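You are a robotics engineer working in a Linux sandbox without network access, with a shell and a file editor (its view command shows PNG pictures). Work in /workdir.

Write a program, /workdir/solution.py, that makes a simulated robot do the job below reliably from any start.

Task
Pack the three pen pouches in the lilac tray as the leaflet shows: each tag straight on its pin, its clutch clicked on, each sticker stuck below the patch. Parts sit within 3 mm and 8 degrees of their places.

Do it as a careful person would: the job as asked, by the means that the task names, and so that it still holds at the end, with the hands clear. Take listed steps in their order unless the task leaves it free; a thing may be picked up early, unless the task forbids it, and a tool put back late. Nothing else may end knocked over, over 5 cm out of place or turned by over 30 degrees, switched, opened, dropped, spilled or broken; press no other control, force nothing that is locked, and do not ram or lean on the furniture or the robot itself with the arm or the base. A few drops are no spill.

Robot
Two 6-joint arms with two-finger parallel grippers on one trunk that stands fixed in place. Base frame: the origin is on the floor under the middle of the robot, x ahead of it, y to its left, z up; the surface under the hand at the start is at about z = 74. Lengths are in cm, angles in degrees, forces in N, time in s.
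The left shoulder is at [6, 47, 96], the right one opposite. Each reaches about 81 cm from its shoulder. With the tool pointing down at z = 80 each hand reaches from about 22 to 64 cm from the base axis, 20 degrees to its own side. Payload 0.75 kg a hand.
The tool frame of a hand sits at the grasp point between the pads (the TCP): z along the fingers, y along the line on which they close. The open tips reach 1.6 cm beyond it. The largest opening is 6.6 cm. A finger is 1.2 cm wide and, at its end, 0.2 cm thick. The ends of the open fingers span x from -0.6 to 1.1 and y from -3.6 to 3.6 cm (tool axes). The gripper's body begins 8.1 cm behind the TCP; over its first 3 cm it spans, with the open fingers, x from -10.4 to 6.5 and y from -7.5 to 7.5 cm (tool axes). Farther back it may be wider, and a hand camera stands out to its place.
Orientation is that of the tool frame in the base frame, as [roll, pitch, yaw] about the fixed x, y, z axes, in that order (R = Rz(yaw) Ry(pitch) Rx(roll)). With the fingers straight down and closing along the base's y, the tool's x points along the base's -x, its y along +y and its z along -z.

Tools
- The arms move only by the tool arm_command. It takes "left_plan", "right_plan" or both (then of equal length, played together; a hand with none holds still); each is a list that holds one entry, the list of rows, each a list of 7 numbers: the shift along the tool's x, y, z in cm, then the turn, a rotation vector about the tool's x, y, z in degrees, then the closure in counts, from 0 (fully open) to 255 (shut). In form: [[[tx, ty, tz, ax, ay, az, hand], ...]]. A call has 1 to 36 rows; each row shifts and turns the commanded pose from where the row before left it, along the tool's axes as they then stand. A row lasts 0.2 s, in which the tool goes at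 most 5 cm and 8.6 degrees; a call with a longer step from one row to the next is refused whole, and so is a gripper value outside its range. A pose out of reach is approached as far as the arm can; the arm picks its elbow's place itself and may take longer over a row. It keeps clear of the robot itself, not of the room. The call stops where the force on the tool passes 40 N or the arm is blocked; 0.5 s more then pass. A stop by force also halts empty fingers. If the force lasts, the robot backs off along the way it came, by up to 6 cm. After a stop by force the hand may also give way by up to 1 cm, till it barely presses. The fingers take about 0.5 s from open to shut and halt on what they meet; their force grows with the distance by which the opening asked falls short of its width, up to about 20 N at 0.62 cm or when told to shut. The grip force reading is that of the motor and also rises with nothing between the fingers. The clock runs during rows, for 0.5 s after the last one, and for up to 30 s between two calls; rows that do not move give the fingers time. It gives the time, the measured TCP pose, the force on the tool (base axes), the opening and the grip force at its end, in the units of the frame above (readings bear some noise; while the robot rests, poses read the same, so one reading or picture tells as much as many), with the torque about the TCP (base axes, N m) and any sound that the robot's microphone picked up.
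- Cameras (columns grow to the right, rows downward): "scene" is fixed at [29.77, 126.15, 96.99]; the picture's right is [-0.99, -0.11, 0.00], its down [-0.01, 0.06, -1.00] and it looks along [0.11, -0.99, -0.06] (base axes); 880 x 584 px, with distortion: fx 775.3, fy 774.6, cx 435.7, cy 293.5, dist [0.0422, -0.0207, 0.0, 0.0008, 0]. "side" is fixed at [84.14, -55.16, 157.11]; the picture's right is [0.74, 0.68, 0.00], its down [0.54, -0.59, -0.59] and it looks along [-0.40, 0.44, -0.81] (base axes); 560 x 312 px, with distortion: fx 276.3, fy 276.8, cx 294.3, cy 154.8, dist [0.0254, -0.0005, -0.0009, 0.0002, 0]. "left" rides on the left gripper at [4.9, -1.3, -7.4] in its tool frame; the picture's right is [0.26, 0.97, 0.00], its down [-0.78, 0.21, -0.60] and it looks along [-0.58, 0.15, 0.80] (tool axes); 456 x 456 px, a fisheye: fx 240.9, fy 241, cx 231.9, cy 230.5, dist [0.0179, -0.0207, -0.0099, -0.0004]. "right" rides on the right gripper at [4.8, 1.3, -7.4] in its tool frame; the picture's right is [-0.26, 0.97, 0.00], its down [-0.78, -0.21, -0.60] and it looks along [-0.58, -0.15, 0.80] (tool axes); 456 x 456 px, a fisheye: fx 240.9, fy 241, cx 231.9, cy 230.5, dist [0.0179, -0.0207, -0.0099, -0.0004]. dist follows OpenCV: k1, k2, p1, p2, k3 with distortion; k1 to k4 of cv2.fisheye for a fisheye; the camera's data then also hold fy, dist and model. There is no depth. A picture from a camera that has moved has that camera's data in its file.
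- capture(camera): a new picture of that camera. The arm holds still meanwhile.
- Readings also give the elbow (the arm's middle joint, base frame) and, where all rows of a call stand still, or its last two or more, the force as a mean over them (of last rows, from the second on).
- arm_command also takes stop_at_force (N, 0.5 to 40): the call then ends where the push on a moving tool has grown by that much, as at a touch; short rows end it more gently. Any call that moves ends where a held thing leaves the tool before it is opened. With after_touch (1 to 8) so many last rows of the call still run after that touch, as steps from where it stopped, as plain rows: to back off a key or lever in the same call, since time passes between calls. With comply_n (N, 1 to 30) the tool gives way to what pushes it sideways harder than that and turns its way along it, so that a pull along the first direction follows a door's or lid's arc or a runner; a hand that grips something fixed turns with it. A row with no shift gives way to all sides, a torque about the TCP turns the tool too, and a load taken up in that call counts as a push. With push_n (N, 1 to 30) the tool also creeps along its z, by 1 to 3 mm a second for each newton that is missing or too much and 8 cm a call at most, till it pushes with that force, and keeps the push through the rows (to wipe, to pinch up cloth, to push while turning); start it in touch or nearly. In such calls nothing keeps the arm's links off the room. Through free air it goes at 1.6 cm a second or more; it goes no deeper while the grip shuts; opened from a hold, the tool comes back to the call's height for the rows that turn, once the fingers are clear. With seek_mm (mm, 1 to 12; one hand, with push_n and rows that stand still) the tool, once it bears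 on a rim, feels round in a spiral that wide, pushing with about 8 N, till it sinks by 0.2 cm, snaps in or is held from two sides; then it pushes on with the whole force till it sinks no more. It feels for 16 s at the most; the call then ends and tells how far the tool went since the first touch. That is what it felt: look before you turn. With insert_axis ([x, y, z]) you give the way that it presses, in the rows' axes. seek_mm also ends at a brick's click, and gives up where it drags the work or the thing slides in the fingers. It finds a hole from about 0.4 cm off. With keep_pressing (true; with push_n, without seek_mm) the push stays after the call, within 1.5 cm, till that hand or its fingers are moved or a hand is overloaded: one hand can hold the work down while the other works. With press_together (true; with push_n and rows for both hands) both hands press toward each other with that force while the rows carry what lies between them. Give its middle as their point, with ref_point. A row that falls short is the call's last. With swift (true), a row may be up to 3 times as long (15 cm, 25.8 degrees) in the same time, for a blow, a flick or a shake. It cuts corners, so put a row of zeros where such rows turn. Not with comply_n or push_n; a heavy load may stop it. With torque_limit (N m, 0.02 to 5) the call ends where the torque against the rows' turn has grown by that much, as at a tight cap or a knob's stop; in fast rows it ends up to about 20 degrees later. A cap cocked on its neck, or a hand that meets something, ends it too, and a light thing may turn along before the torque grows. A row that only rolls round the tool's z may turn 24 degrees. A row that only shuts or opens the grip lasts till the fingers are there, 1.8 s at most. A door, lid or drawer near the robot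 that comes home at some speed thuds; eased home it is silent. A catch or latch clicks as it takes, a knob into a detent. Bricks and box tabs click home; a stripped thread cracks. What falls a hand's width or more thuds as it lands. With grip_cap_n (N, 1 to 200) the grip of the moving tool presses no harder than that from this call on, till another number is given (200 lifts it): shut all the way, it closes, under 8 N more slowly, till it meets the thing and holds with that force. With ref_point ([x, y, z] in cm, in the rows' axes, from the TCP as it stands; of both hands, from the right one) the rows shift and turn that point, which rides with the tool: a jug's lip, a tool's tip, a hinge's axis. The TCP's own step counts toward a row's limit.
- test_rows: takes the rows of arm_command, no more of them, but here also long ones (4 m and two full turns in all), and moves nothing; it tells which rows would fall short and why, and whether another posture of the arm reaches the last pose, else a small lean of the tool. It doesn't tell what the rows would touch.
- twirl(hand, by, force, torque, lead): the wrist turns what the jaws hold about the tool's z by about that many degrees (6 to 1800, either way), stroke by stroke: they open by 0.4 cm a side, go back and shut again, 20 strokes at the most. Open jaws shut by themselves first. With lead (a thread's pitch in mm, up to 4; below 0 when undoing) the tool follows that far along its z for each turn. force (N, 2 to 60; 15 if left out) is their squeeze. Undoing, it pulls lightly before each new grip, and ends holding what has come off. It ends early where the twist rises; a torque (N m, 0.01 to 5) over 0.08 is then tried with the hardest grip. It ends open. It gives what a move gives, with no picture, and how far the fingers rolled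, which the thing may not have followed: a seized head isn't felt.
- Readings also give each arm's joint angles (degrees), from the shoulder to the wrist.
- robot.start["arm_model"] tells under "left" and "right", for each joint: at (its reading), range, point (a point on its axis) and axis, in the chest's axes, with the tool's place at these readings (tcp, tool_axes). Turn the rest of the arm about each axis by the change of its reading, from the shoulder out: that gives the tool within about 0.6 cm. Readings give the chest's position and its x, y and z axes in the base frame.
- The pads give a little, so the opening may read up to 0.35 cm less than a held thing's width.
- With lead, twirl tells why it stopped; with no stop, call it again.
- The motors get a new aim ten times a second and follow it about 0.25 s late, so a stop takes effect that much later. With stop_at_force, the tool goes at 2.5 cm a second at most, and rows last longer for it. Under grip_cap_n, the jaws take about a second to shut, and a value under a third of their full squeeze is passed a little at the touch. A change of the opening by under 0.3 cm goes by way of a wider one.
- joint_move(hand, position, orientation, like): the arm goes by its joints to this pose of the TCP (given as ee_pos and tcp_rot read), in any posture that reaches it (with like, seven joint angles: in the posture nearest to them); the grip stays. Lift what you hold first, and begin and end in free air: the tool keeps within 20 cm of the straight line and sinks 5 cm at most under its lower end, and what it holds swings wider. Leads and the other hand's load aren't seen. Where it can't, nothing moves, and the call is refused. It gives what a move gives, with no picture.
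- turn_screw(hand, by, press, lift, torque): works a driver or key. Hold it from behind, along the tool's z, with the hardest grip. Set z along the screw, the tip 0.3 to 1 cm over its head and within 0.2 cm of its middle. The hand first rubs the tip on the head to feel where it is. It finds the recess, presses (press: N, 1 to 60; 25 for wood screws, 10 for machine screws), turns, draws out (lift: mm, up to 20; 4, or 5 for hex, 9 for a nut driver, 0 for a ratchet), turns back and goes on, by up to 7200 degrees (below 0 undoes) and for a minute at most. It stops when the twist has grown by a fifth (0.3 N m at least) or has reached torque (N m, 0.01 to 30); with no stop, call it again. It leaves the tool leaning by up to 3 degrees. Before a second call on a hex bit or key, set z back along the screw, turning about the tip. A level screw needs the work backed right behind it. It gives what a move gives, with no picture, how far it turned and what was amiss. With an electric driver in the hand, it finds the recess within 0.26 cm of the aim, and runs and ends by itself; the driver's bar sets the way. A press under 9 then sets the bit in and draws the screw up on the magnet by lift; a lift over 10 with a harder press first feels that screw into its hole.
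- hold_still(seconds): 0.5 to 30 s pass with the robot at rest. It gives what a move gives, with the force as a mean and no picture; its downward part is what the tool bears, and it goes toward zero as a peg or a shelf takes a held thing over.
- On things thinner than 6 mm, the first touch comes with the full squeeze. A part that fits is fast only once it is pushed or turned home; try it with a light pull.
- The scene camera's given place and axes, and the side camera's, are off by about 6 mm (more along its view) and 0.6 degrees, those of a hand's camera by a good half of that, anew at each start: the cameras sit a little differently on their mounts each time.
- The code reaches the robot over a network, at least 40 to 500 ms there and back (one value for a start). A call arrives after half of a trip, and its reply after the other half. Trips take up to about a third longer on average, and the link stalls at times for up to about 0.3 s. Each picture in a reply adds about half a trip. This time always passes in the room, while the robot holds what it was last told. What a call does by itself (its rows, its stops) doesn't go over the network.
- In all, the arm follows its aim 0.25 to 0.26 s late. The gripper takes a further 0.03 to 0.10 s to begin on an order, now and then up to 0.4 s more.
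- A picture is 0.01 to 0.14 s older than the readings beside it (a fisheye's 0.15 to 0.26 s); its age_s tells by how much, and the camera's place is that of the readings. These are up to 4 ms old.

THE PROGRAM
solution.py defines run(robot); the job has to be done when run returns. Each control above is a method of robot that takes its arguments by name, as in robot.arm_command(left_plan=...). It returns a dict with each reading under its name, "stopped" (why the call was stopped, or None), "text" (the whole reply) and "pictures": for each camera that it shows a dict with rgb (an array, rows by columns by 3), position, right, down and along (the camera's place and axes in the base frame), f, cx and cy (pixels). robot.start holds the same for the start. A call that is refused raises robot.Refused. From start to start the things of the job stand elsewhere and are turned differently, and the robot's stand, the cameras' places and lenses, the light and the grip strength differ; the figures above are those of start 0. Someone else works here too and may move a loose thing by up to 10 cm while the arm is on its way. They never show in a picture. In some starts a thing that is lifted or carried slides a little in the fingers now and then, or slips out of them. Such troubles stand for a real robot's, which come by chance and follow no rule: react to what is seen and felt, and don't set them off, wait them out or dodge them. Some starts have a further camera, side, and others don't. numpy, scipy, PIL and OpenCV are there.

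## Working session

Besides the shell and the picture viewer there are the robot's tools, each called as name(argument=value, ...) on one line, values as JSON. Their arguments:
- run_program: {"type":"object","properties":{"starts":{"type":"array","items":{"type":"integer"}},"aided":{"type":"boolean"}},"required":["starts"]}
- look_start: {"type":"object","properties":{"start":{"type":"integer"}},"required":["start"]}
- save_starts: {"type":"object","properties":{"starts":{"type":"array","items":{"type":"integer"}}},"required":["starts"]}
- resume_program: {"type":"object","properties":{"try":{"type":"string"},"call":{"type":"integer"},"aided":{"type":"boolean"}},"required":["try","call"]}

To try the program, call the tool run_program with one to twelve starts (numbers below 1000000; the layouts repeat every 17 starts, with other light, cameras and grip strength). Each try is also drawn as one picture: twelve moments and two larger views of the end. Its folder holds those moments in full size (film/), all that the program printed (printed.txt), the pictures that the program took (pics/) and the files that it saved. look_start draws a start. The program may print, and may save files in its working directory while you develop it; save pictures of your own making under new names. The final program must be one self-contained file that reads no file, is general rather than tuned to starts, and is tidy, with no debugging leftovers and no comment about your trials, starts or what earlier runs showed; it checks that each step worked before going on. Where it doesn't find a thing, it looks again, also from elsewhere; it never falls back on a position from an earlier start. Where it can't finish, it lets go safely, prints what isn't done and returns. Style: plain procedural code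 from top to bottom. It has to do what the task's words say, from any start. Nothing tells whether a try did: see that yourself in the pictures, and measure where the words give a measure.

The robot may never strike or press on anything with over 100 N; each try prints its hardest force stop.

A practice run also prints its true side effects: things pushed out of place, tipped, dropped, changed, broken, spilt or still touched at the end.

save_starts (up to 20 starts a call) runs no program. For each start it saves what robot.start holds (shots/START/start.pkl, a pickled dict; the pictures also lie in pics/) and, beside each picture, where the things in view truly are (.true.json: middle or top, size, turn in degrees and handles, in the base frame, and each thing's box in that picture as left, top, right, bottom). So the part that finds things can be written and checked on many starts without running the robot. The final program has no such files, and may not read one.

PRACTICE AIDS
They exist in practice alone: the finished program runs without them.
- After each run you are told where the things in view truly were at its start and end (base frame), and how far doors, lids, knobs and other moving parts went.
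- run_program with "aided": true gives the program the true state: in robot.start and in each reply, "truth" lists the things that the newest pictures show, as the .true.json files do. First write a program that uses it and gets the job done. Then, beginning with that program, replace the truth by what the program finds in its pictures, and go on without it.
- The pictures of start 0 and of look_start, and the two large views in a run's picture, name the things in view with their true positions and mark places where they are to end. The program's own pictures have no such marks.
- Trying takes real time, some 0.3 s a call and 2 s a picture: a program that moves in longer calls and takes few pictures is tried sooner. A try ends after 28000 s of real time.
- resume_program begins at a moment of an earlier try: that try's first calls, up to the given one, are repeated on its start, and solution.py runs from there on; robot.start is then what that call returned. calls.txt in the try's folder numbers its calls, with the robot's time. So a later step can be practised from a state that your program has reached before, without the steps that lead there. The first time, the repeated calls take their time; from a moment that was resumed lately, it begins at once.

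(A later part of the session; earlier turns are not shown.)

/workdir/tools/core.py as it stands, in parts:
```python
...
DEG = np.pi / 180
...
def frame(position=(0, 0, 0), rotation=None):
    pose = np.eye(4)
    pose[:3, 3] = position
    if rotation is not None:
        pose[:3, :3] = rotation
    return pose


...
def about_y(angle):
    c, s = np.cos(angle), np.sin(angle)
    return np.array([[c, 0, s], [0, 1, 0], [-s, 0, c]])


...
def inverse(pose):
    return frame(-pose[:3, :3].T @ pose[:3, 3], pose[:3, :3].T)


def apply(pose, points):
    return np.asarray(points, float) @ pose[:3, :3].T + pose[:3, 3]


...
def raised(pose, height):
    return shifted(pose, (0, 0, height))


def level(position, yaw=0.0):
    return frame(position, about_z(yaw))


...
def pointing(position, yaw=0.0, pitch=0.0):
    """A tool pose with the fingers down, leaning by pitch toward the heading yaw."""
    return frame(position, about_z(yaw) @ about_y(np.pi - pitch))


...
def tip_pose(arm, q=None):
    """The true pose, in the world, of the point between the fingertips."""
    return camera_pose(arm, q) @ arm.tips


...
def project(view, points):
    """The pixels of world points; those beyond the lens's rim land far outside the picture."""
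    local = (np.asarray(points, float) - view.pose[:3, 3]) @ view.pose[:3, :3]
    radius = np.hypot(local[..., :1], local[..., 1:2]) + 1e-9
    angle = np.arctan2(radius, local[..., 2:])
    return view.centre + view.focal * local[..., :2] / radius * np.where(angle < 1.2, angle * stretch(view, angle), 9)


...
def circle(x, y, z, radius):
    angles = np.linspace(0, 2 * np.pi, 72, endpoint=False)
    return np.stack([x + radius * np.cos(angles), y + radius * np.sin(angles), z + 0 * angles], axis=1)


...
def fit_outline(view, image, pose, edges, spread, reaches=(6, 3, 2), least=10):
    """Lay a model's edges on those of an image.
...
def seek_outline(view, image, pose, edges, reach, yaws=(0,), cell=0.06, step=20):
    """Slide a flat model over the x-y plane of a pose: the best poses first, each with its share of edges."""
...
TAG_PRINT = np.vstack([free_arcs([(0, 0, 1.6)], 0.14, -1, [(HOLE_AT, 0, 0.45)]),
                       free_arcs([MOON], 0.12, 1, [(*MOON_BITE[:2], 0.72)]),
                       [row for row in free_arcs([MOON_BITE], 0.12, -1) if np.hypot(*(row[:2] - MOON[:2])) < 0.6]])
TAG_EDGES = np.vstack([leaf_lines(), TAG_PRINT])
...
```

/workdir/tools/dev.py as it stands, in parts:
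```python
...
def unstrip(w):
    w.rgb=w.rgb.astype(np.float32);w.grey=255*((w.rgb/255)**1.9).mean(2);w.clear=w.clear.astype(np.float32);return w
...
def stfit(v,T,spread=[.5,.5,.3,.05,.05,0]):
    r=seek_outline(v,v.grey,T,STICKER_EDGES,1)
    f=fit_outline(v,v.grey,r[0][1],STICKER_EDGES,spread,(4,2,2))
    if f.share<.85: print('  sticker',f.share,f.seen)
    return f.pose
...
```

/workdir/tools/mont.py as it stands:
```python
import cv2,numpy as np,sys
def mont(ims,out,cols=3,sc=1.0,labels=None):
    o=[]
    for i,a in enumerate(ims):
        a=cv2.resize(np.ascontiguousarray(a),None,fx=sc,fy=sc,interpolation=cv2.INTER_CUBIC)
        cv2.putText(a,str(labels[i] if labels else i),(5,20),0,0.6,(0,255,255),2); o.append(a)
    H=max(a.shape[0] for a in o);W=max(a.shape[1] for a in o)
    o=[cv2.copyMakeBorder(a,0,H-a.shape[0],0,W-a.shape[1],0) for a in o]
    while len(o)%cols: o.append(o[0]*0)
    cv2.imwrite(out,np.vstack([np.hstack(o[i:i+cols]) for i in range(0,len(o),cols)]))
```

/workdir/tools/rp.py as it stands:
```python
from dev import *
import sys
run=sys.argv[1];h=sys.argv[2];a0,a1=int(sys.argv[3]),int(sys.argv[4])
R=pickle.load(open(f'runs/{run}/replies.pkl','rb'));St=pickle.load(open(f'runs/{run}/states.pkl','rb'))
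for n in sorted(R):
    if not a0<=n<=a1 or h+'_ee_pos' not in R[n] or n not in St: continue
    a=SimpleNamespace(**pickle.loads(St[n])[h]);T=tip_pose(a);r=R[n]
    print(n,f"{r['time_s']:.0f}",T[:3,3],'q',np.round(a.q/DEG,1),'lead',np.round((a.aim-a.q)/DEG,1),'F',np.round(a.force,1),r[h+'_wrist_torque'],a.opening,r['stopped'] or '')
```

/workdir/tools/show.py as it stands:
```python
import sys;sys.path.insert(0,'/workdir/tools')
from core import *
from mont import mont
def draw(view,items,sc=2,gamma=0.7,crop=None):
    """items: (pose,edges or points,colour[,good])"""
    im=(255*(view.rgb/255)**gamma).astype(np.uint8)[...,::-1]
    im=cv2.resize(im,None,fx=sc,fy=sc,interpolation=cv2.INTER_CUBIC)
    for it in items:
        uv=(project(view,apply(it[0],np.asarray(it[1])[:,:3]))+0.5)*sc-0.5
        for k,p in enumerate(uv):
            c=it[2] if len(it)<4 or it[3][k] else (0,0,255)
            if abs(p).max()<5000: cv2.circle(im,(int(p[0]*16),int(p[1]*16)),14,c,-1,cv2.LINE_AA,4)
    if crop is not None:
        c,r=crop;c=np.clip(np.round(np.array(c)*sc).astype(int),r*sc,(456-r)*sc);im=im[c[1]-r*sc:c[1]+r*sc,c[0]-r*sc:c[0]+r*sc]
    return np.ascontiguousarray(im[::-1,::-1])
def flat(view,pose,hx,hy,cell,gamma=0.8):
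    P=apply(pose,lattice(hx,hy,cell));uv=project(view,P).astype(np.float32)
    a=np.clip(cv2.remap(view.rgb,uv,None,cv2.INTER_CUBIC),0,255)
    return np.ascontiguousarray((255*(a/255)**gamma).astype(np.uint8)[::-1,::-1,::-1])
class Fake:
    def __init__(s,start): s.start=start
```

```bash
cd /workdir; echo $PYTHONPATH; python tools/rp.py 033_start0 right 204 248
```

```text
205 378 [  0.12 -26.63   1.36] q [ 12.   25.1 109.6  -1.3  47.8  15.3] lead [-0.3 -0.5 -0.6 -1.3 -0.1  0.9] F [ 3.6  0.4 -5.5] [0.11, -0.07, 0.06] 5.62 
206 381 [ -1.03 -26.38  -0.13] q [ 12.6  26.8 110.5  -1.2  47.4  15.3] lead [-0.3  0.7 -0.1 -1.5 -0.5  0.7] F [-2.4 -0.4  3.3] [-0.02, 0.08, 0.0] 5.62 
207 384 [ -0.83 -26.11  -1.19] q [ 12.9  28.8 109.7  -1.2  46.5  15.5] lead [-0.5  0.7 -0.5 -1.6 -0.5  0.6] F [-5.8 -0.9  3.2] [-0.01, 0.12, -0.13] 5.62 
208 388 [ -0.46 -26.23  -1.11] q [ 12.6  29.  109.   -1.2  46.8  15.3] lead [-0.5  0.6 -0.4 -1.6 -0.2  0.6] F [-4.8 -0.5  3.3] [-0.02, 0.09, -0.11] 5.62 
209 389 [ -0.41 -26.23  -1.26] q [ 12.6  29.2 109.   -1.2  46.5  15.3] lead [-0.5  0.7 -0.4 -1.6 -0.2  0.6] F [-3.8  0.1  3.2] [0.01, 0.07, -0.11] 5.62 
210 390 [ -0.42 -26.21  -1.46] q [ 12.7  29.5 109.   -1.2  46.3  15.3] lead [-0.5  0.7 -0.4 -1.6 -0.3  0.6] F [-4.2 -0.3  3.3] [0.0, 0.1, -0.09] 5.62 
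211 392 [ -0.44 -26.21  -1.65] q [ 12.7  29.8 109.   -1.2  46.1  15.3] lead [-0.5  0.7 -0.4 -1.6 -0.4  0.6] F [-4.  -0.7  3. ] [0.03, 0.13, -0.11] 5.62 
212 393 [ -0.42 -26.21  -1.67] q [ 12.6  29.8 109.   -1.2  46.   15.3] lead [-0.5  0.9 -0.4 -1.6 -0.6  0.7] F [-4.6 -0.9  6.5] [0.16, 0.06, -0.09] 5.59 
213 394 [ -0.32 -26.1   -1.67] q [ 12.8  29.8 109.   -1.1  45.7  15.3] lead [-0.6  0.9 -0.4 -1.7 -0.3  0.7] F [-2.8  0.4  5.9] [0.13, -0.1, -0.08] 3.91 
214 398 [ -0.1  -26.02   3.63] q [ 12.7  22.5 108.5  -0.9  52.3  15.1] lead [ 0.  -0.8 -0.6 -1.6 -0.4  0.8] F [-0.4  0.2 -6. ] [0.01, -0.1, -0.02] 3.91 
215 402 [ 15.22 -40.45  -0.34] q [-5.7 52.4 60.6 -1.1 71.9 -1.8] lead [-0.2  0.1 -0.5 -1.4 -0.2  0.2] F [-4.9  0.7  2.7] [-0.05, -0.08, 0.0] 3.93 
217 406 [ 15.95 -39.99  -0.78] q [-5.2 54.3 57.8 -1.  72.7 -1.2] lead [-0.4  0.2 -0.7 -1.4  0.1 -0. ] F [-1.3  0.9  3.2] [-0.02, 0.11, -0.1] 3.93 
218 409 [ 15.84 -40.28  -0.83] q [-5.5 54.5 57.6 -1.  73.1 -1.6] lead [-0.3 -0.1 -0.6 -1.4 -0.2  0.2] F [-8.4  1.5  2.7] [-0.01, 0.09, -0.09] 3.93 
219 413 [ 16.09 -40.2   -0.59] q [-5.4 54.5 57.  -1.  73.3 -1.5] lead [-0.2  0.  -0.4 -1.4 -0.   0.2] F [-3.2  0.9  3. ] [-0.02, 0.12, -0.11] 3.93 
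220 415 [ 16.02 -40.21  -1.  ] q [-5.4 54.9 57.  -1.  73.1 -1.5] lead [-0.2 -0.2 -0.4 -1.4 -0.1  0.2] F [-5.4  1.3  2.7] [0.02, 0.07, -0.06] 3.93 
221 416 [ 16.09 -40.23  -1.01] q [-5.4 54.9 57.  -1.  72.8 -1.5] lead [-0.2  0.  -0.4 -1.4 -0.   0.2] F [-2.1  0.6  3.1] [-0.02, 0.09, -0.11] 3.93 
222 417 [ 16.01 -40.22  -1.33] q [-5.4 55.3 57.  -1.  72.8 -1.5] lead [-0.2 -0.1 -0.4 -1.4 -0.2  0.2] F [-7.9  1.4  3.8] [0.03, 0.11, -0.1] 3.93 
223 418 [ 16.05 -40.24  -1.35] q [-5.5 55.3 56.9 -1.  72.7 -1.5] lead [-0.2  0.  -0.3 -1.4 -0.3  0.2] F [-10.4   1.4   5.8] [-0.01, 0.13, -0.1] 3.93 
224 420 [ 15.95 -40.33  -1.68] q [-5.5 55.7 56.9 -1.2 72.6 -1.6] lead [-0.2 -0.3 -0.3 -1.2 -0.3  0.3] F [-8.8  1.2  2.8] [0.08, 0.07, -0.06] 5.61 
225 423 [ 16.09 -40.26   1.49] q [-5.5 51.4 58.8 -1.  73.2 -2.4] lead [ 0.2 -1.6 -1.  -1.3  0.1  0.5] F [ 4.  -0.7 -5.2] [-0.06, -0.08, 0.07] 5.61 
227 430 [ 16.24 -40.25   1.73] q [-5.4 51.3 58.6 -1.  73.3 -2.4] lead [ 0.2 -1.5 -0.7 -1.3  0.1  0.5] F [ 3.7 -0.6 -4.7] [-0.03, -0.05, 0.02] 5.61 
229 434 [ 16.44 -40.04   0.71] q [ -6.9  36.3  97.9  16.6  18.  -19. ] lead [-0.4  0.  -0.4 -3.4 -0.4  2.5] F [-1.2  1.1  3.8] [0.05, 0.13, 0.02] 5.61 
230 437 [ 16.02 -40.43  -0.94] q [ -7.3  38.   98.7  19.8  15.7 -22.6] lead [-0.3 -0.  -0.4 -3.8 -0.4  3. ] F [-0.9  1.3  4.1] [0.07, 0.11, -0.01] 5.61 
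231 441 [ 15.97 -40.25  -0.98] q [ -7.1  38.   98.8  19.4  15.8 -22.1] lead [-0.3 -0.  -0.5 -3.9 -0.5  3.1] F [-3.4  1.8  4.4] [0.06, 0.11, -0.02] 5.61 
232 442 [ 15.96 -40.28  -1.39] q [ -7.1  38.5  98.8  20.   15.2 -22.7] lead [-0.3  0.1 -0.6 -3.9 -0.4  3.1] F [-2.5  1.6  4.2] [0.06, 0.14, -0.02] 5.61 
233 443 [ 15.92 -40.27  -1.59] q [ -7.1  38.8  98.8  20.4  15.  -23.1] lead [-0.3  0.1 -0.6 -4.  -0.4  3.2] F [-3.1  1.2  4.3] [0.06, 0.12, -0.01] 5.61 
234 445 [ 15.82 -40.32  -1.77] q [ -7.1  38.9  98.8  19.4  15.2 -22.3] lead [-0.3 -0.1 -0.6 -3.1 -0.6  2.4] F [-5.5  1.   3.9] [0.03, 0.05, 0.08] 3.88 
235 447 [ 15.63 -40.44   1.25] q [ -7.1  34.6  99.6  13.5  18.2 -16.3] lead [ 0.2 -1.3 -0.3 -3.9 -0.1  3.3] F [ 8.6 -1.8 -6.4] [-0.01, -0.01, 0.07] 3.89 
237 450 [ 15.77 -39.77   0.06] q [ -6.5  36.4  98.7  14.4  18.1 -17.3] lead [-0.2  0.1 -0.7 -3.4 -0.5  2.7] F [-4.7  0.2  3.6] [0.04, 0.14, 0.04] 3.89 
239 453 [ 15.87 -39.86  -0.93] q [ -6.6  37.9  98.3  15.6  17.1 -18.6] lead [-0.4  0.2 -0.8 -3.3 -0.4  2.4] F [-4.7  1.7  3.9] [0.03, 0.13, -0.03] 3.89 
240 457 [ 15.81 -40.11  -0.98] q [ -6.9  37.9  98.3  15.8  17.3 -19.1] lead [-0.4  0.1 -0.9 -3.2 -0.4  2.2] F [-6.1  2.5  4.2] [-0.01, 0.15, -0.01] 3.89 
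241 458 [ 15.79 -40.11  -1.25] q [ -6.9  38.3  98.2  16.1  17.1 -19.4] lead [-0.4  0.1 -0.8 -3.4 -0.5  2.3] F [-7.   2.2  4.5] [0.02, 0.14, -0.02] 3.89 
242 460 [ 15.79 -40.12  -1.43] q [ -6.9  38.6  98.2  16.4  16.9 -19.6] lead [-0.4  0.1 -0.8 -3.4 -0.5  2.4] F [-6.9  2.1  4.4] [0.07, 0.15, -0.02] 3.89 
243 461 [ 15.79 -40.14  -1.63] q [ -6.9  38.8  98.2  16.6  16.6 -19.8] lead [-0.4  0.1 -0.8 -3.4 -0.5  2.4] F [-6.5  2.1  4.3] [0.05, 0.14, -0.04] 3.89 
244 462 [ 15.85 -40.17  -1.67] q [ -6.9  38.9  98.2  16.9  16.4 -20.3] lead [-0.4 -0.  -0.8 -3.7 -0.3  2.9] F [-6.5  1.9  4.1] [0.02, 0.03, -0.01] 5.6 
245 465 [ 16.25 -40.26   1.88] q [ -6.9  34.5  98.7  14.   18.5 -16.8] lead [-0.1 -1.3 -0.2 -3.6 -0.2  2.9] F [ 9.8 -2.  -6.8] [-0.05, -0.11, 0.04] 5.6 
247 472 [ 16.2  -40.25   1.96] q [ -6.9  34.3  98.9  14.   18.5 -16.8] lead [-0.1 -1.1 -0.4 -3.6 -0.2  2.9] F [ 8.2 -1.7 -5.8] [-0.04, -0.03, 0.02] 5.6 
```

```bash
cd /workdir; cat > tools/t20.py <<'E'
from show import *; from dev import *
L=pickle.load(open('runs/033_start0/log.pkl','rb'));o=[]
for k in (4,5):
    v=unstrip(L[k][1]);tip=v.pose@v.tips;grip=pointing((0.24,0,-0.35),0,32*DEG)
    for dz in (0,.2,.4):
        T=raised(tip@inverse(grip),dz)
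        r=seek_outline(v,v.grey,T,TAG_EDGES,1,np.arange(-12,13,3)*DEG)
        f=fit_outline(v,v.grey,r[0][1],TAG_EDGES,[.5,.5,.3,.1,.1,.1],(4,2,2))
        print(k,dz,r[0][0],f.share,S(f.pose),S(grip@inverse(tip)@f.pose))
        o.append(draw(v,[(f.pose,TAG_EDGES,(0,255,0),f.good)],3,.7,(project(v,tip[:3,3]),80)))
mont(o,'v/a.png',3)
E
python tools/t20.py
```

```text
4 0 0.2358968 0.3665158371040724 [ 15.64 -40.55   1.63  -1.74  -1.74  -2.73] [ 0.25 -0.1   0.03 -1.61 -1.77 -2.28]
4 0.2 0.258146 0.39908256880733944 [ 15.4  -40.52   1.79  -2.66  -1.94  -2.88] [ 0.01 -0.08  0.19 -2.52 -1.98 -2.43]
4 0.4 0.26043183 0.40186915887850466 [ 15.27 -40.51   1.88  -2.89  -1.77  -3.18] [-0.12 -0.07  0.28 -2.76 -1.81 -2.73]
5 0 0.2357111 0.32286995515695066 [ 15.78 -39.9    0.43  -0.76  -1.33  -0.57] [ 0.24 -0.1   0.01 -0.76 -2.07 -1.03]
5 0.2 0.25427574 0.3778801843317972 [ 15.54 -39.88   0.61  -2.59  -1.2   -1.97] [-0.   -0.08  0.19 -2.58 -1.93 -2.43]
5 0.4 0.25581187 0.413953488372093 [ 15.42 -39.87   0.7   -2.93  -1.15  -2.26] [-0.12 -0.07  0.28 -2.92 -1.88 -2.73]
```

View /workdir/v/a.png

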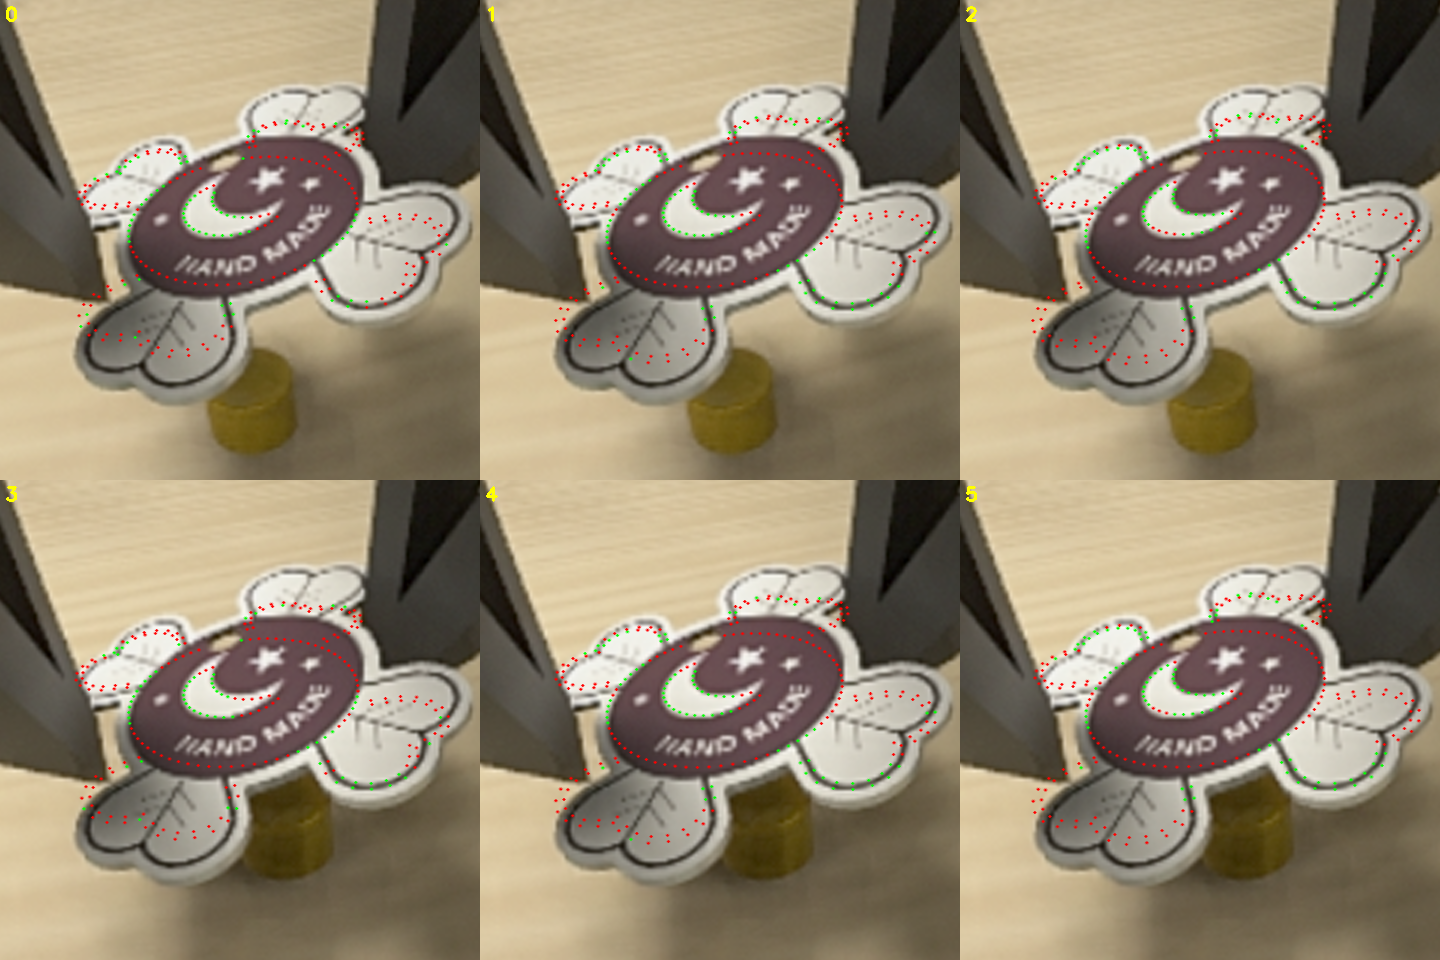

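```bash
cd /workdir; cat > tools/t20.py <<'E'
from show import *; from dev import *
import time
L=pickle.load(open('runs/033_start0/log.pkl','rb'));o=[]
for k in (5,):
    v=unstrip(L[k][1]);tip=v.pose@v.tips;grip=pointing((0.24,0,-0.35),0,32*DEG)
    for dp in (0,-8,-16,-24):
      for dz in (0,.4):
        t=time.time()
        T=raised(tip@inverse(grip),dz)@frame(rotation=about_y(dp*DEG))
        r=seek_outline(v,v.grey,T,TAG_EDGES,1,np.arange(-12,13,4)*DEG)
        f=fit_outline(v,v.grey,r[0][1],TAG_PRINT,[.5,.5,.5,.2,.3,.1],(6,4,2))
        f=fit_outline(v,v.grey,f.pose,TAG_EDGES,[.5,.5,.3,.1,.1,.1],(4,2,2))
        print(k,dp,dz,r[0][0],f.share,S(f.pose),S(grip@inverse(tip)@f.pose),time.time()-t)
        o.append(draw(v,[(f.pose,TAG_EDGES,(0,255,0),f.good)],3,.7,(project(v,tip[:3,3]),80)))
mont(o[:3],'v/a.png',3)
E
python tools/t20.py
```

```text
5 0 0 0.2357111 0.9636363636363636 [ 15.26 -39.84   0.84 -12.07  -4.61  -2.14] [ -0.28  -0.03   0.41 -12.08  -5.3   -2.66] 0.032015085220336914
5 0 0.4 0.28232664 0.9681818181818181 [ 15.26 -39.84   0.84 -12.04  -4.54  -2.13] [ -0.29  -0.03   0.42 -12.04  -5.23  -2.66] 0.0248720645904541
5 -8 0 0.2715882 0.5570776255707762 [ 15.2  -39.82   0.87 -12.1   -5.07  -6.81] [ -0.34  -0.02   0.45 -12.07  -5.76  -7.34] 0.025274038314819336
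5 -8 0.4 0.2125451 0.9636363636363636 [ 15.26 -39.84   0.84 -12.07  -4.59  -2.14] [ -0.28  -0.03   0.42 -12.08  -5.28  -2.66] 0.024294137954711914
5 -16 0 0.22196549 0.5662100456621004 [ 15.21 -39.83   0.87 -12.2   -5.17  -7.1 ] [ -0.34  -0.02   0.44 -12.18  -5.85  -7.62] 0.024932861328125
5 -16 0.4 0.18871513 0.9636363636363636 [ 15.26 -39.84   0.84 -12.07  -4.59  -2.14] [ -0.28  -0.03   0.42 -12.08  -5.28  -2.66] 0.025826692581176758
5 -24 0 0.17037839 0.3080357142857143 [ 15.59 -39.84   0.72 -10.61 -13.87 -19.41] [  0.04  -0.04   0.3  -10.54 -14.56 -19.93] 0.024014949798583984
5 -24 0.4 0.16715035 0.27314814814814814 [ 14.92 -39.84   1.02  -5.39 -10.86  -2.62] [ -0.63  -0.03   0.59  -5.41 -11.58  -3.1 ] 0.025336742401123047
```

run_program(starts=[22,27], aided=true)

```text
start 22: the program ran to its end; ended at 197 s after 80 calls; force stops 0; side effects: none; picture: runs/034_start22/film.png
truly, at the start (base frame, cm): black pen pouch middle [32.4, 28.8, 77.0], turned -86.0 degrees; small hang tag middle [35.9, -16.5, 76.2], turned -87.0 degrees; domed sticker middle [35.9, -31.1, 76.3], turned -90.0 degrees; blue pen pouch middle [42.5, 20.5, 77.0], turned -91.0 degrees; small hang tag middle [42.5, -16.5, 76.2], turned -94.0 degrees; domed sticker middle [42.5, -31.1, 76.3], turned -90.0 degrees; red pen pouch middle [52.5, 35.9, 77.0], turned -96.0 degrees; small hang tag middle [49.1, -16.5, 76.2], turned -88.0 degrees; domed sticker middle [49.1, -31.1, 76.3], turned -90.0 degrees; pin clutch middle [33.2, -45.7, 74.6], turned 136.0 degrees; pin clutch middle [27.8, -5.6, 74.6], turned 76.0 degrees; lilac packing tray middle [43.3, 2.5, 75.7], turned -90.0 degrees; green work board middle [42.5, 2.5, 75.0], turned -90.0 degrees
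truly, at the end (base frame, cm): black pen pouch middle [32.4, 28.8, 77.0], turned -86.0 degrees; small hang tag middle [35.9, -16.5, 76.2], turned -87.0 degrees; domed sticker middle [35.9, -31.1, 76.3], turned -90.0 degrees; blue pen pouch middle [42.5, 20.5, 77.0], turned -91.0 degrees; small hang tag middle [42.5, -16.5, 76.2], turned -94.0 degrees; domed sticker middle [42.5, -31.1, 76.3], turned -90.0 degrees; red pen pouch middle [52.5, 35.9, 77.0], turned -96.0 degrees; small hang tag middle [49.1, -16.5, 76.2], turned -88.0 degrees; domed sticker middle [49.1, -31.1, 76.3], turned -90.0 degrees; pin clutch middle [50.9, -39.6, 74.6], turned -82.0 degrees; pin clutch middle [33.2, -45.7, 74.6], turned 136.0 degrees; pin clutch middle [27.8, -5.6, 74.6], turned 76.0 degrees; lilac packing tray middle [43.3, 2.5, 75.7], turned -90.0 degrees; green work board middle [42.5, 2.5, 75.0], turned -90.0 degrees
right True 9 True rms [0.02 0.03 0.01 0.05 0.06 0.06] call 21 69
left True 9 True rms [0.02 0.03 0.02 0.05 0.05 0.04] call 66 206
[(np.float64(-10.299999999999997), np.float64(-48.5), 0), (np.float64(-15.299999999999997), np.float64(-8.5), 180), (np.float64(7.700000000000003), np.float64(-42.5), 180)] 241

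start 27: the program ran to its end; ended at 198 s after 74 calls; force stops 0; side effects: none; picture: runs/034_start27/film.png
truly, at the start (base frame, cm): black pen pouch middle [52.2, 19.4, 76.1], turned -95.0 degrees; small hang tag middle [35.9, -46.5, 76.2], turned -87.0 degrees; domed sticker middle [35.9, -61.1, 76.3], turned -90.0 degrees; blue pen pouch middle [30.7, -4.8, 77.0], turned -55.0 degrees; small hang tag middle [42.5, -46.5, 76.2], turned -94.0 degrees; domed sticker middle [42.5, -61.1, 76.3], turned -90.0 degrees; red pen pouch middle [50.2, 0.8, 77.0], turned 117.0 degrees; small hang tag middle [49.1, -46.5, 76.2], turned -88.0 degrees; domed sticker middle [49.1, -61.1, 76.3], turned -90.0 degrees; pin clutch middle [27.9, -26.3, 74.6], turned 157.0 degrees; pin clutch middle [55.5, -56.4, 74.6], turned 23.0 degrees; pin clutch middle [41.8, -69.6, 74.6], turned -98.0 degrees; lilac packing tray middle [43.3, -27.5, 75.7], turned -90.0 degrees; green work board middle [42.5, -27.5, 75.0], turned -90.0 degrees; tagging leaflet middle [77.3, -36.4, 87.3], turned -97.0 degrees
truly, at the end (base frame, cm): black pen pouch middle [52.2, 19.4, 76.1], turned -95.0 degrees; small hang tag middle [35.9, -46.5, 76.2], turned -87.0 degrees; domed sticker middle [35.9, -61.1, 76.3], turned -90.0 degrees; blue pen pouch middle [30.7, -4.8, 77.0], turned -55.0 degrees; small hang tag middle [42.5, -46.5, 76.2], turned -94.0 degrees; domed sticker middle [42.5, -61.1, 76.3], turned -90.0 degrees; red pen pouch middle [49.7, 1.4, 77.0], turned 111.0 degrees; small hang tag middle [49.1, -46.5, 76.2], turned -88.0 degrees; domed sticker middle [49.1, -61.1, 76.3], turned -90.0 degrees; pin clutch middle [27.9, -26.3, 74.6], turned 157.0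 degrees; pin clutch middle [55.5, -56.4, 74.6], turned 23.0 degrees; lilac packing tray middle [43.3, -27.5, 75.7], turned -90.0 degrees; green work board middle [42.5, -27.5, 75.0], turned -90.0 degrees
right True 9 True rms [0.01 0.01 0.02 0.05 0.06 0.02] call 23 81
left True 9 True rms [0.02 0.02 0.02 0.04 0.05 0.06] call 60 201
[(np.float64(-15.299999999999997), np.float64(1.5), 0), (np.float64(12.700000000000003), np.float64(-28.5), 0), (np.float64(-1.2999999999999972), np.float64(-42.5), 180)] 235
```

```bash
cd /workdir; cat > tools/lg.py <<'E'
from show import *; from dev import *
import sys
run=sys.argv[1];sel=sys.argv[2] if len(sys.argv)>2 else 'all'
r=int(sys.argv[3]) if len(sys.argv)>3 else 228
L=pickle.load(open(f'runs/{run}/log.pkl','rb'));o=[];lab=[]
if sel=='all': idx=range(len(L))
elif ':' in sel: idx=range(len(L))[slice(*[int(x) if x else None for x in sel.split(':')])]
elif sel[0].isdigit(): idx=[int(x) for x in sel.split(',')]
else: idx=[k for k,l in enumerate(L) if any(l[0].startswith(n) for n in sel.split(','))]
for k in idx:
    n,v,p=L[k];v=unstrip(v);c=project(v,apply(v.pose@v.tips,(0,0,1))) if r<228 else (228,228)
    o.append(cv2.resize(draw(v,[],3,0.75,(c,r)),(400,400),interpolation=cv2.INTER_AREA));lab.append(f"{k} {n} {p.get('call','')}")
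n=len(o);mont(o,'v/a.png',3 if n<=6 else 4 if n<=12 else 6,1 if n<=6 else .9 if n<=12 else .65,lab)
E
python - <<'E'
import sys;sys.path.insert(0,'tools')
from dev import *
L=pickle.load(open('runs/034_start27/log.pkl','rb'))
for k,(n,v,p) in enumerate(L):
    T=v.pose@v.tips
    print(k,n,v.hand,p['call'],T[:3,3],round(np.arccos(-T[2,2])/DEG),[(t['centre'][:2],t['yaw']) for t in p['truth'] if 'red' in t['name']])
E
python tools/lg.py 034_start22 survey,clutch,pouch; tail -5 runs/034_start27/calls.txt
```

```text
0 cal right 3 [-6.6  -2.63 17.34] 27 [([50.2, 0.8], 117.0)]
1 cal right 5 [-3.09  0.26 10.77] 15 [([50.2, 0.8], 117.0)]
2 cal right 7 [-7.11 -8.6  10.38] 49 [([50.2, 0.8], 117.0)]
3 cal right 10 [-1.96 10.56  9.54] 49 [([50.2, 0.8], 117.0)]
4 cal right 12 [  2.6  -10.53  11.3 ] 48 [([50.2, 0.8], 117.0)]
5 cal right 15 [-10.67  -0.52  10.61] 49 [([50.2, 0.8], 117.0)]
6 cal right 17 [-8.34 -5.66 13.64] 36 [([50.2, 0.8], 117.0)]
7 cal right 19 [-6.67  7.96 10.17] 49 [([50.2, 0.8], 117.0)]
8 cal right 21 [ 3.77 -0.38 11.28] 19 [([50.2, 0.8], 117.0)]
9 cal right 23 [-7.91 -2.25 13.03] 37 [([50.2, 0.8], 117.0)]
10 survey right 25 [-10.28 -12.05  15.98] 0 [([50.2, 0.8], 117.0)]
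11 survey right 27 [ 10.31 -18.32  16.79] 1 [([50.2, 0.8], 117.0)]
12 survey right 29 [ 10.15 -38.24  15.92] 0 [([50.2, 0.8], 117.0)]
13 survey right 31 [ -9.81 -36.28  17.79] 3 [([50.2, 0.8], 117.0)]
14 clutch right 33 [-15.85   0.46   3.07] 2 [([50.2, 0.8], 117.0)]
15 clutch right 35 [ 11.93 -28.92   3.56] 1 [([50.2, 0.8], 117.0)]
16 clutch right 37 [ -1.21 -41.93   3.87] 0 [([50.2, 0.8], 117.0)]
17 clutch right 39 [ -1.51 -42.14   2.27] 10 [([50.2, 0.8], 117.0)]
18 clutch right 41 [ -1.51 -41.99   2.36] 10 [([50.2, 0.8], 117.0)]
19 cal left 44 [-7.51  8.81  8.7 ] 47 [([50.2, 0.8], 117.0)]
20 cal left 46 [ 3.66 18.69 11.76] 63 [([50.2, 0.8], 117.0)]
21 cal left 48 [-12.15  13.65   9.76] 62 [([49.7, 1.4], 111.0)]
22 cal left 50 [-2.29 10.95 12.03] 49 [([49.7, 1.4], 111.0)]
23 cal left 52 [-7.36  8.03 10.41] 49 [([49.7, 1.4], 111.0)]
24 cal left 54 [-11.37  13.44  12.64] 62 [([49.7, 1.4], 111.0)]
25 cal left 56 [-3.04 11.82 11.76] 45 [([49.7, 1.4], 111.0)]
26 cal left 58 [-7.43  8.84 12.74] 46 [([49.7, 1.4], 111.0)]
27 cal left 60 [-7.32  8.15 12.31] 50 [([49.7, 1.4], 111.0)]
28 survey left 62 [ 3.86 25.51 14.55] 22 [([49.7, 1.4], 111.0)]
29 survey left 64 [-9.4  24.54 16.88] 12 [([49.7, 1.4], 111.0)]
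30 survey left 66 [-7.63 40.14 16.68] 1 [([49.7, 1.4], 111.0)]
31 survey left 68 [ 5.24 42.36 16.06] 11 [([49.7, 1.4], 111.0)]
32 pouch left 70 [ 9.35 46.65  8.03] 1 [([49.7, 1.4], 111.0)]
33 pouch left 72 [-12.7   23.76   8.  ] 11 [([49.7, 1.4], 111.0)]
34 pouch left 74 [ 4.87 30.45  9.74] 23 [([49.7, 1.4], 111.0)]
70 189.1 s capture
71 193.5 s arm_command
72 193.7 s capture
73 197.1 s arm_command
74 197.3 s capture
```

View /workdir/v/a.png

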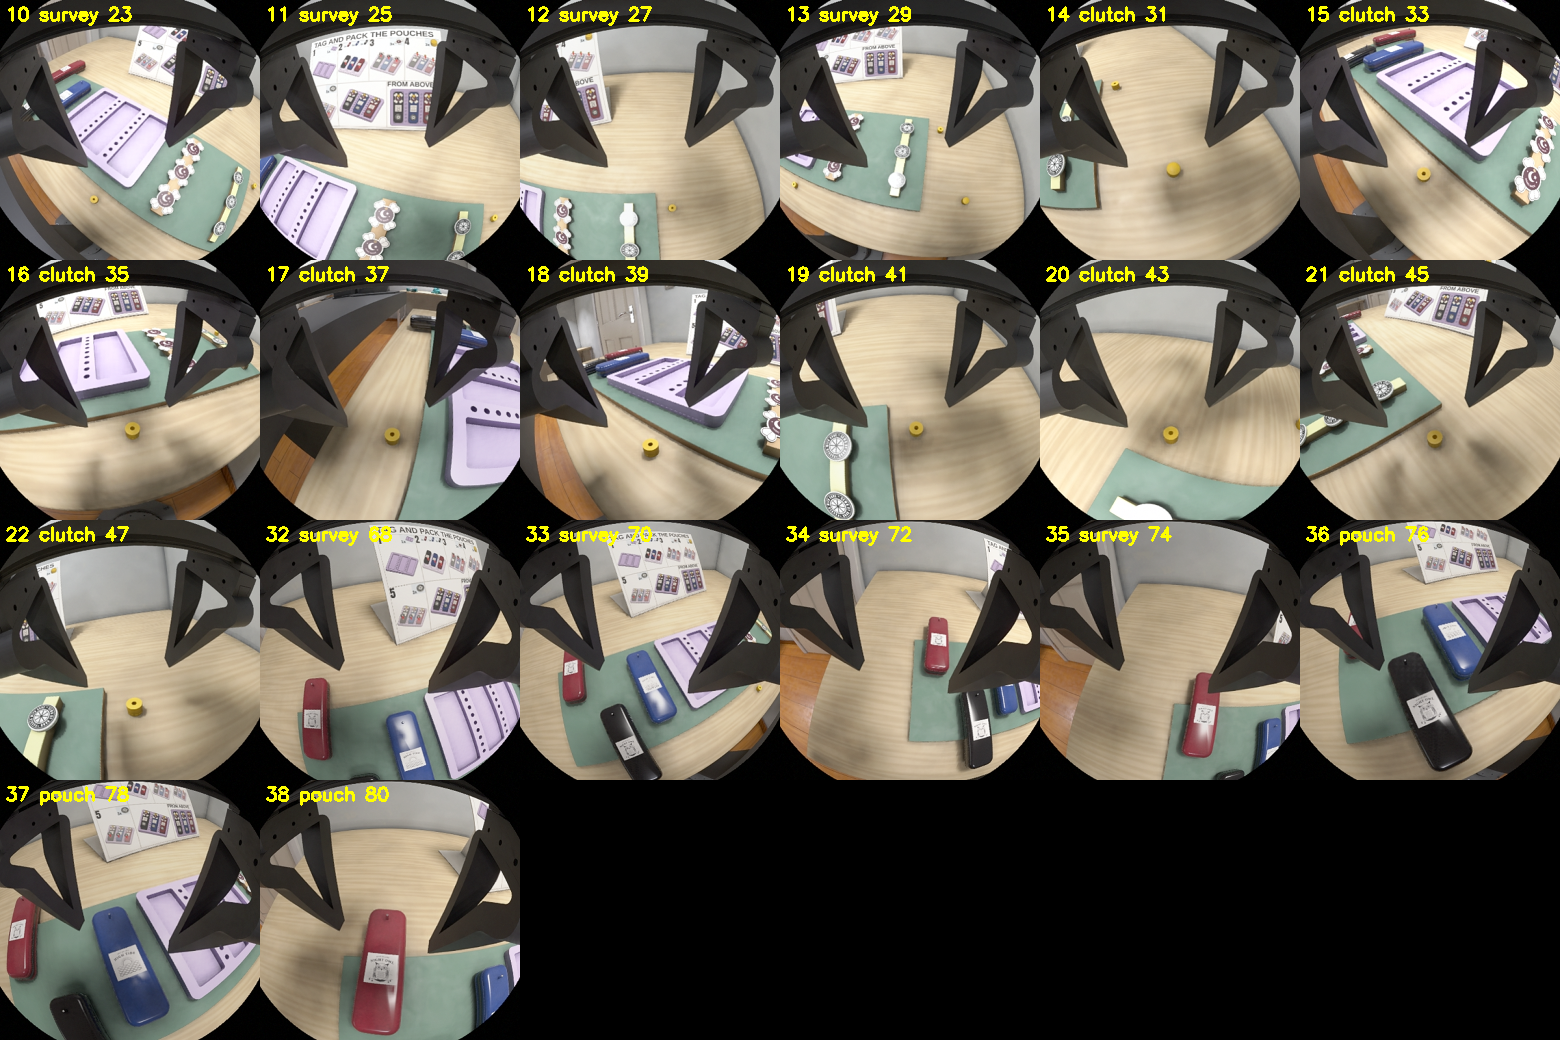

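```bash
cd /workdir; python - <<'E'
import sys;sys.path.insert(0,'tools')
from dev import *
St=pickle.load(open('runs/034_start27/states.pkl','rb'));R=pickle.load(open('runs/034_start27/replies.pkl','rb'))
a=SimpleNamespace(**pickle.loads(St[46])['left']);b=SimpleNamespace(**pickle.loads(St[47])['left']);c=SimpleNamespace(**pickle.loads(St[60])['left'])
print(a.q/DEG,b.q/DEG,c.errors[:6]/DEG)
P=np.vstack([BODY_POINTS,finger_points(6.6)])
for q in np.linspace(a.q,b.q,8):
    W=apply(tip_pose(c,q),P);print(W[np.argmin(W[:,2])],tip_pose(c,q)[:3,3])
print(R[47]['text'])
E
```

```text
[ 42.6   55.05  53.96  66.92  48.42 -84.74] [  77.36   42.3    83.35 -101.71   24.01  124.61] [-0.67 -0.03 -0.24  3.49  2.38  0.06]
[ 6.63 28.37  9.94] [ 3.23 18.4  12.18]
[ 2.85 20.66  4.99] [-0.33 19.79  6.19]
[ 0.99 23.69  1.74] [-1.91 21.91  2.59]
[ 0.32 25.75  1.24] [-2.17 23.29  1.48]
[-4.85 20.71  1.86] [-2.24 22.97  2.49]
[-5.66 18.18  4.15] [-3.38 20.75  4.87]
[-4.81 20.18  7.27] [-6.58 17.19  7.67]
[-17.89  22.27   7.93] [-12.22  13.36  10.02]
time_s: 144.8
left_ee_pos: [27.93, -14.45, 87.41]
left_tcp_rot: [-164.0, 61.1, 147.5]
left_wrist_force: [1.7, -5.4, -5.7]
left_mean force: [1.87, -6.39, -5.46]
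left_wrist_torque: [0.02, 0.01, -0.16]
left_opening: 6.57
left_finger_force: 0.0
left_joint angles: [77.4, 42.3, 0.0, 83.4, -101.7, 24.0, 124.6]
left_elbow: [11.34, 22.87, 114.36]
right_ee_pos: [28.53, -46.69, 100.65]
right_tcp_rot: [179.2, 1.9, 179.0]
right_wrist_force: [1.7, -0.8, 0.0]
right_mean force: [2.65, -0.44, -0.19]
right_wrist_torque: [0.02, -0.04, 0.07]
right_opening: 6.61
right_finger_force: 0.0
right_joint angles: [0.2, -25.8, 0.0, 125.4, 0.8, 78.5, 0.9]
right_elbow: [-1.68, -46.99, 125.67]
left joints allow a turn about the tool's z of: [300.0, -50.0]
chest position: [-0.01, -0.0, 96.01]
chest axes: [[1.0, 0.0, 0.0], [0.0, 1.0, 0.0], [0.0, 0.0, 1.0]]
```

```bash
cd /workdir; cat > tools/t21.py <<'E'
from show import *; from dev import *
o=[]
for run in ('034_start22','034_start27'):
    L=pickle.load(open(f'runs/{run}/log.pkl','rb'))
    for n,v,p in L:
        if n=='clutch':
            v=unstrip(v);tip=(v.pose@v.tips)[:3,3]
            t=min([t for t in p['truth'] if 'clutch' in t['name']],key=lambda t:np.linalg.norm(t['centre']-p['C']-tip))
            c=t['centre']-p['C'];uv=project(v,c);o.append(draw(v,[],5,1,(uv,26)))
            print(t['tilt'],v.rgb[int(uv[1]),int(uv[0])+8],v.rgb[int(uv[1])+25,int(uv[0])+25])
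mont(o[:14],'v/a.png',7,.9)
o=[]
for run in ('034_start22','034_start27'):
    L=pickle.load(open(f'runs/{run}/log.pkl','rb'))
    for n,v,p in L:
        if n=='pouch':
            v=unstrip(v);tip=(v.pose@v.tips)[:3,3]
            t=min([t for t in p['truth'] if 'pouch' in t['name']],key=lambda t:np.linalg.norm(t['centre']-p['C']-tip))
            c=t['centre']-p['C'];c[2]=t['foot_top_z'][0]+3.2-76.5;o.append(flat(v,level(c,(t['yaw']+90)*DEG),10,4,.035))
mont(o,'v/b.png',6,1)
a=cv2.imread('v/a.png');b=cv2.imread('v/b.png');w=max(a.shape[1],b.shape[1])
cv2.imwrite('v/a.png',np.vstack([cv2.copyMakeBorder(x,0,0,0,w-x.shape[1],0) for x in (a,b)]))
E
python tools/t21.py
```

```text
0 [203. 166.  60.] [217. 194. 159.]
180 [225. 184.  71.] [228. 202. 162.]
180 [203. 165.  55.] [135. 119.  95.]
180 [158. 128.  40.] [148. 130. 102.]
180 [244. 208.  77.] [232. 207. 165.]
180 [180. 148.  53.] [200. 178. 142.]
180 [194. 158.  49.] [137. 118.  89.]
180 [155. 126.  49.] [122. 108.  85.]
180 [205. 174.  64.] [197. 174. 138.]
0 [238. 192.  64.] [214. 182. 142.]
0 [247. 194.  55.] [203. 173. 128.]
180 [219. 173.  49.] [222. 192. 152.]
180 [234. 185.  45.] [145. 124.  93.]
180 [253. 218.  88.] [208. 180. 142.]
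```

View /workdir/v/a.png

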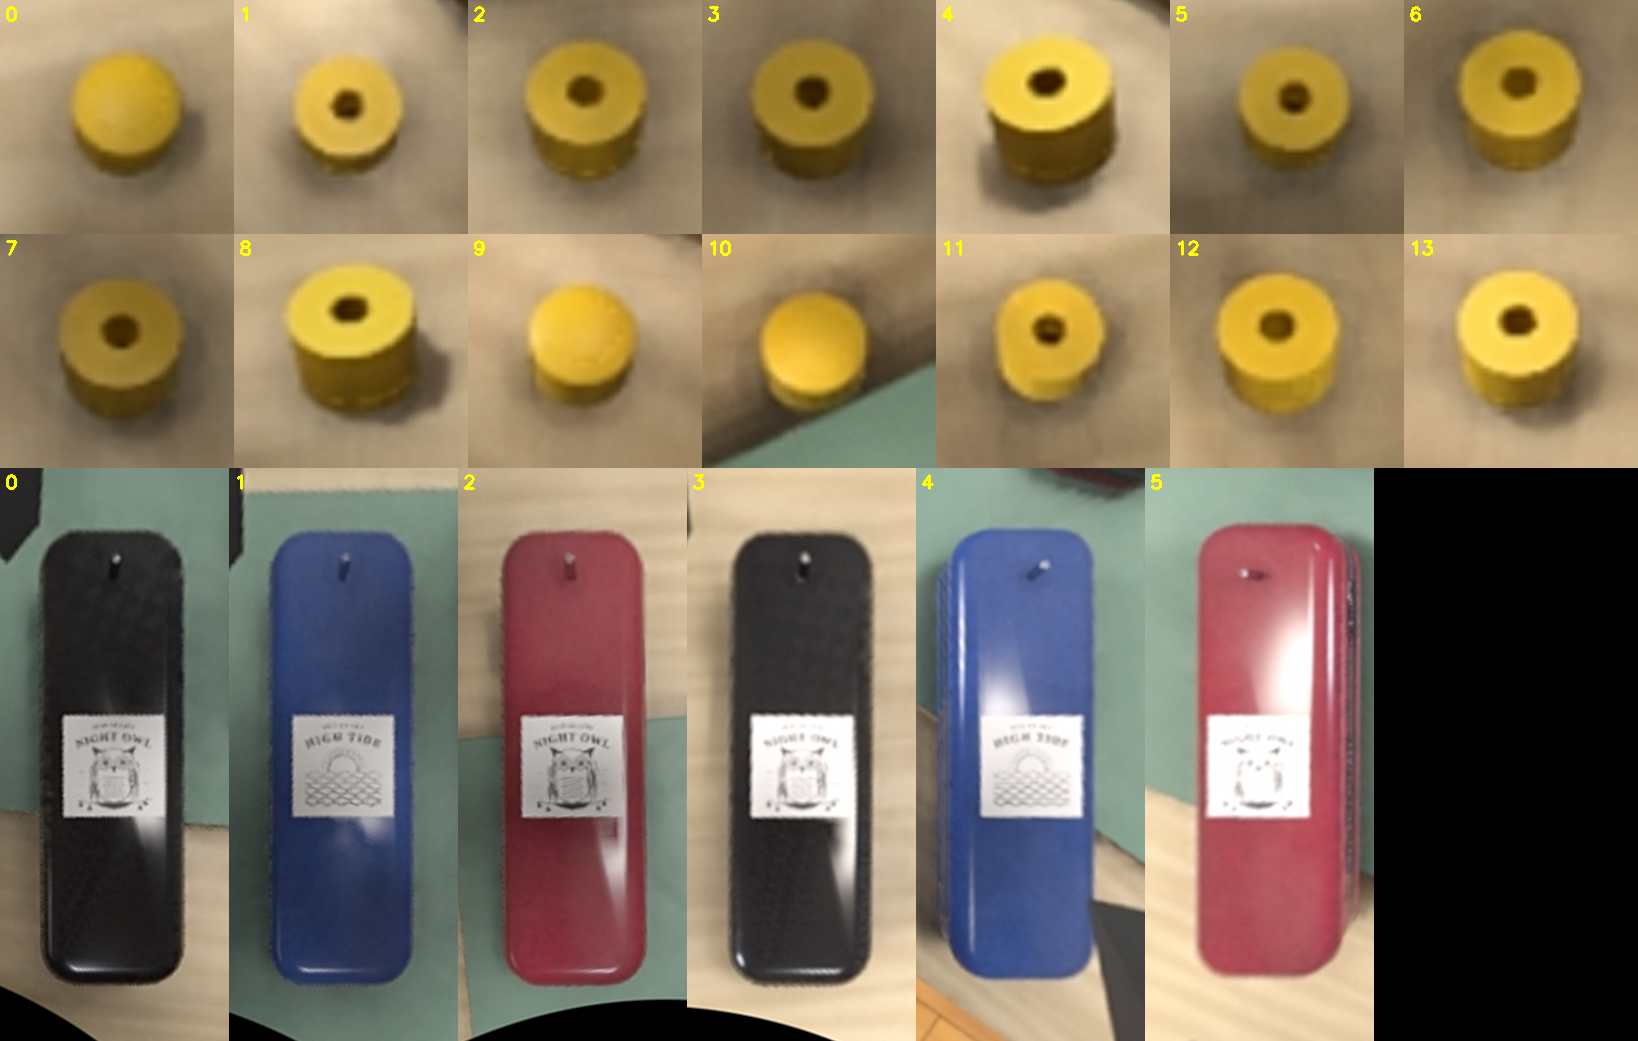

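```bash
cd /workdir; cat > tools/t22.py <<'E'
from show import *; from dev import *
o=[]
L=pickle.load(open('runs/025_start0/log.pkl','rb'))
for k,c in((1,(-.8,-33.6,-.1)),(2,(-.8,-33.6,-.1)),(6,(-4.6,.2,2.3))):
    v=unstrip(L[k][1]);T=stfit(v,level(c));print(S(T));im=flat(v,T,2.1,2.1,.01)
    for r in (.78,.92,1.56,1.7): cv2.circle(im,(210,210),int(r*100),(0,255,0),1)
    cv2.line(im,(210,0),(210,420),(0,0,255),1);o.append(im)
L=pickle.load(open('runs/034_start22/log.pkl','rb'))
for k,c in((19,(-.8,-33.6,-.1)),(22,(5.8,-33.6,-.1)),(12,(5.8,-33.6,-.1))):
    v=unstrip(L[k][1]);T=level(c);im=flat(v,T,2.1,2.1,.01);o.append(im)
mont(o,'v/a.png',3,1)
E
python tools/t22.py
```

```text
[ -0.85 -33.72  -0.13   0.    -0.23   0.  ]
[ -0.85 -33.7   -0.14   0.25  -1.03   0.  ]
[-5.04  0.06  2.26 -0.06  0.9   0.  ]
```

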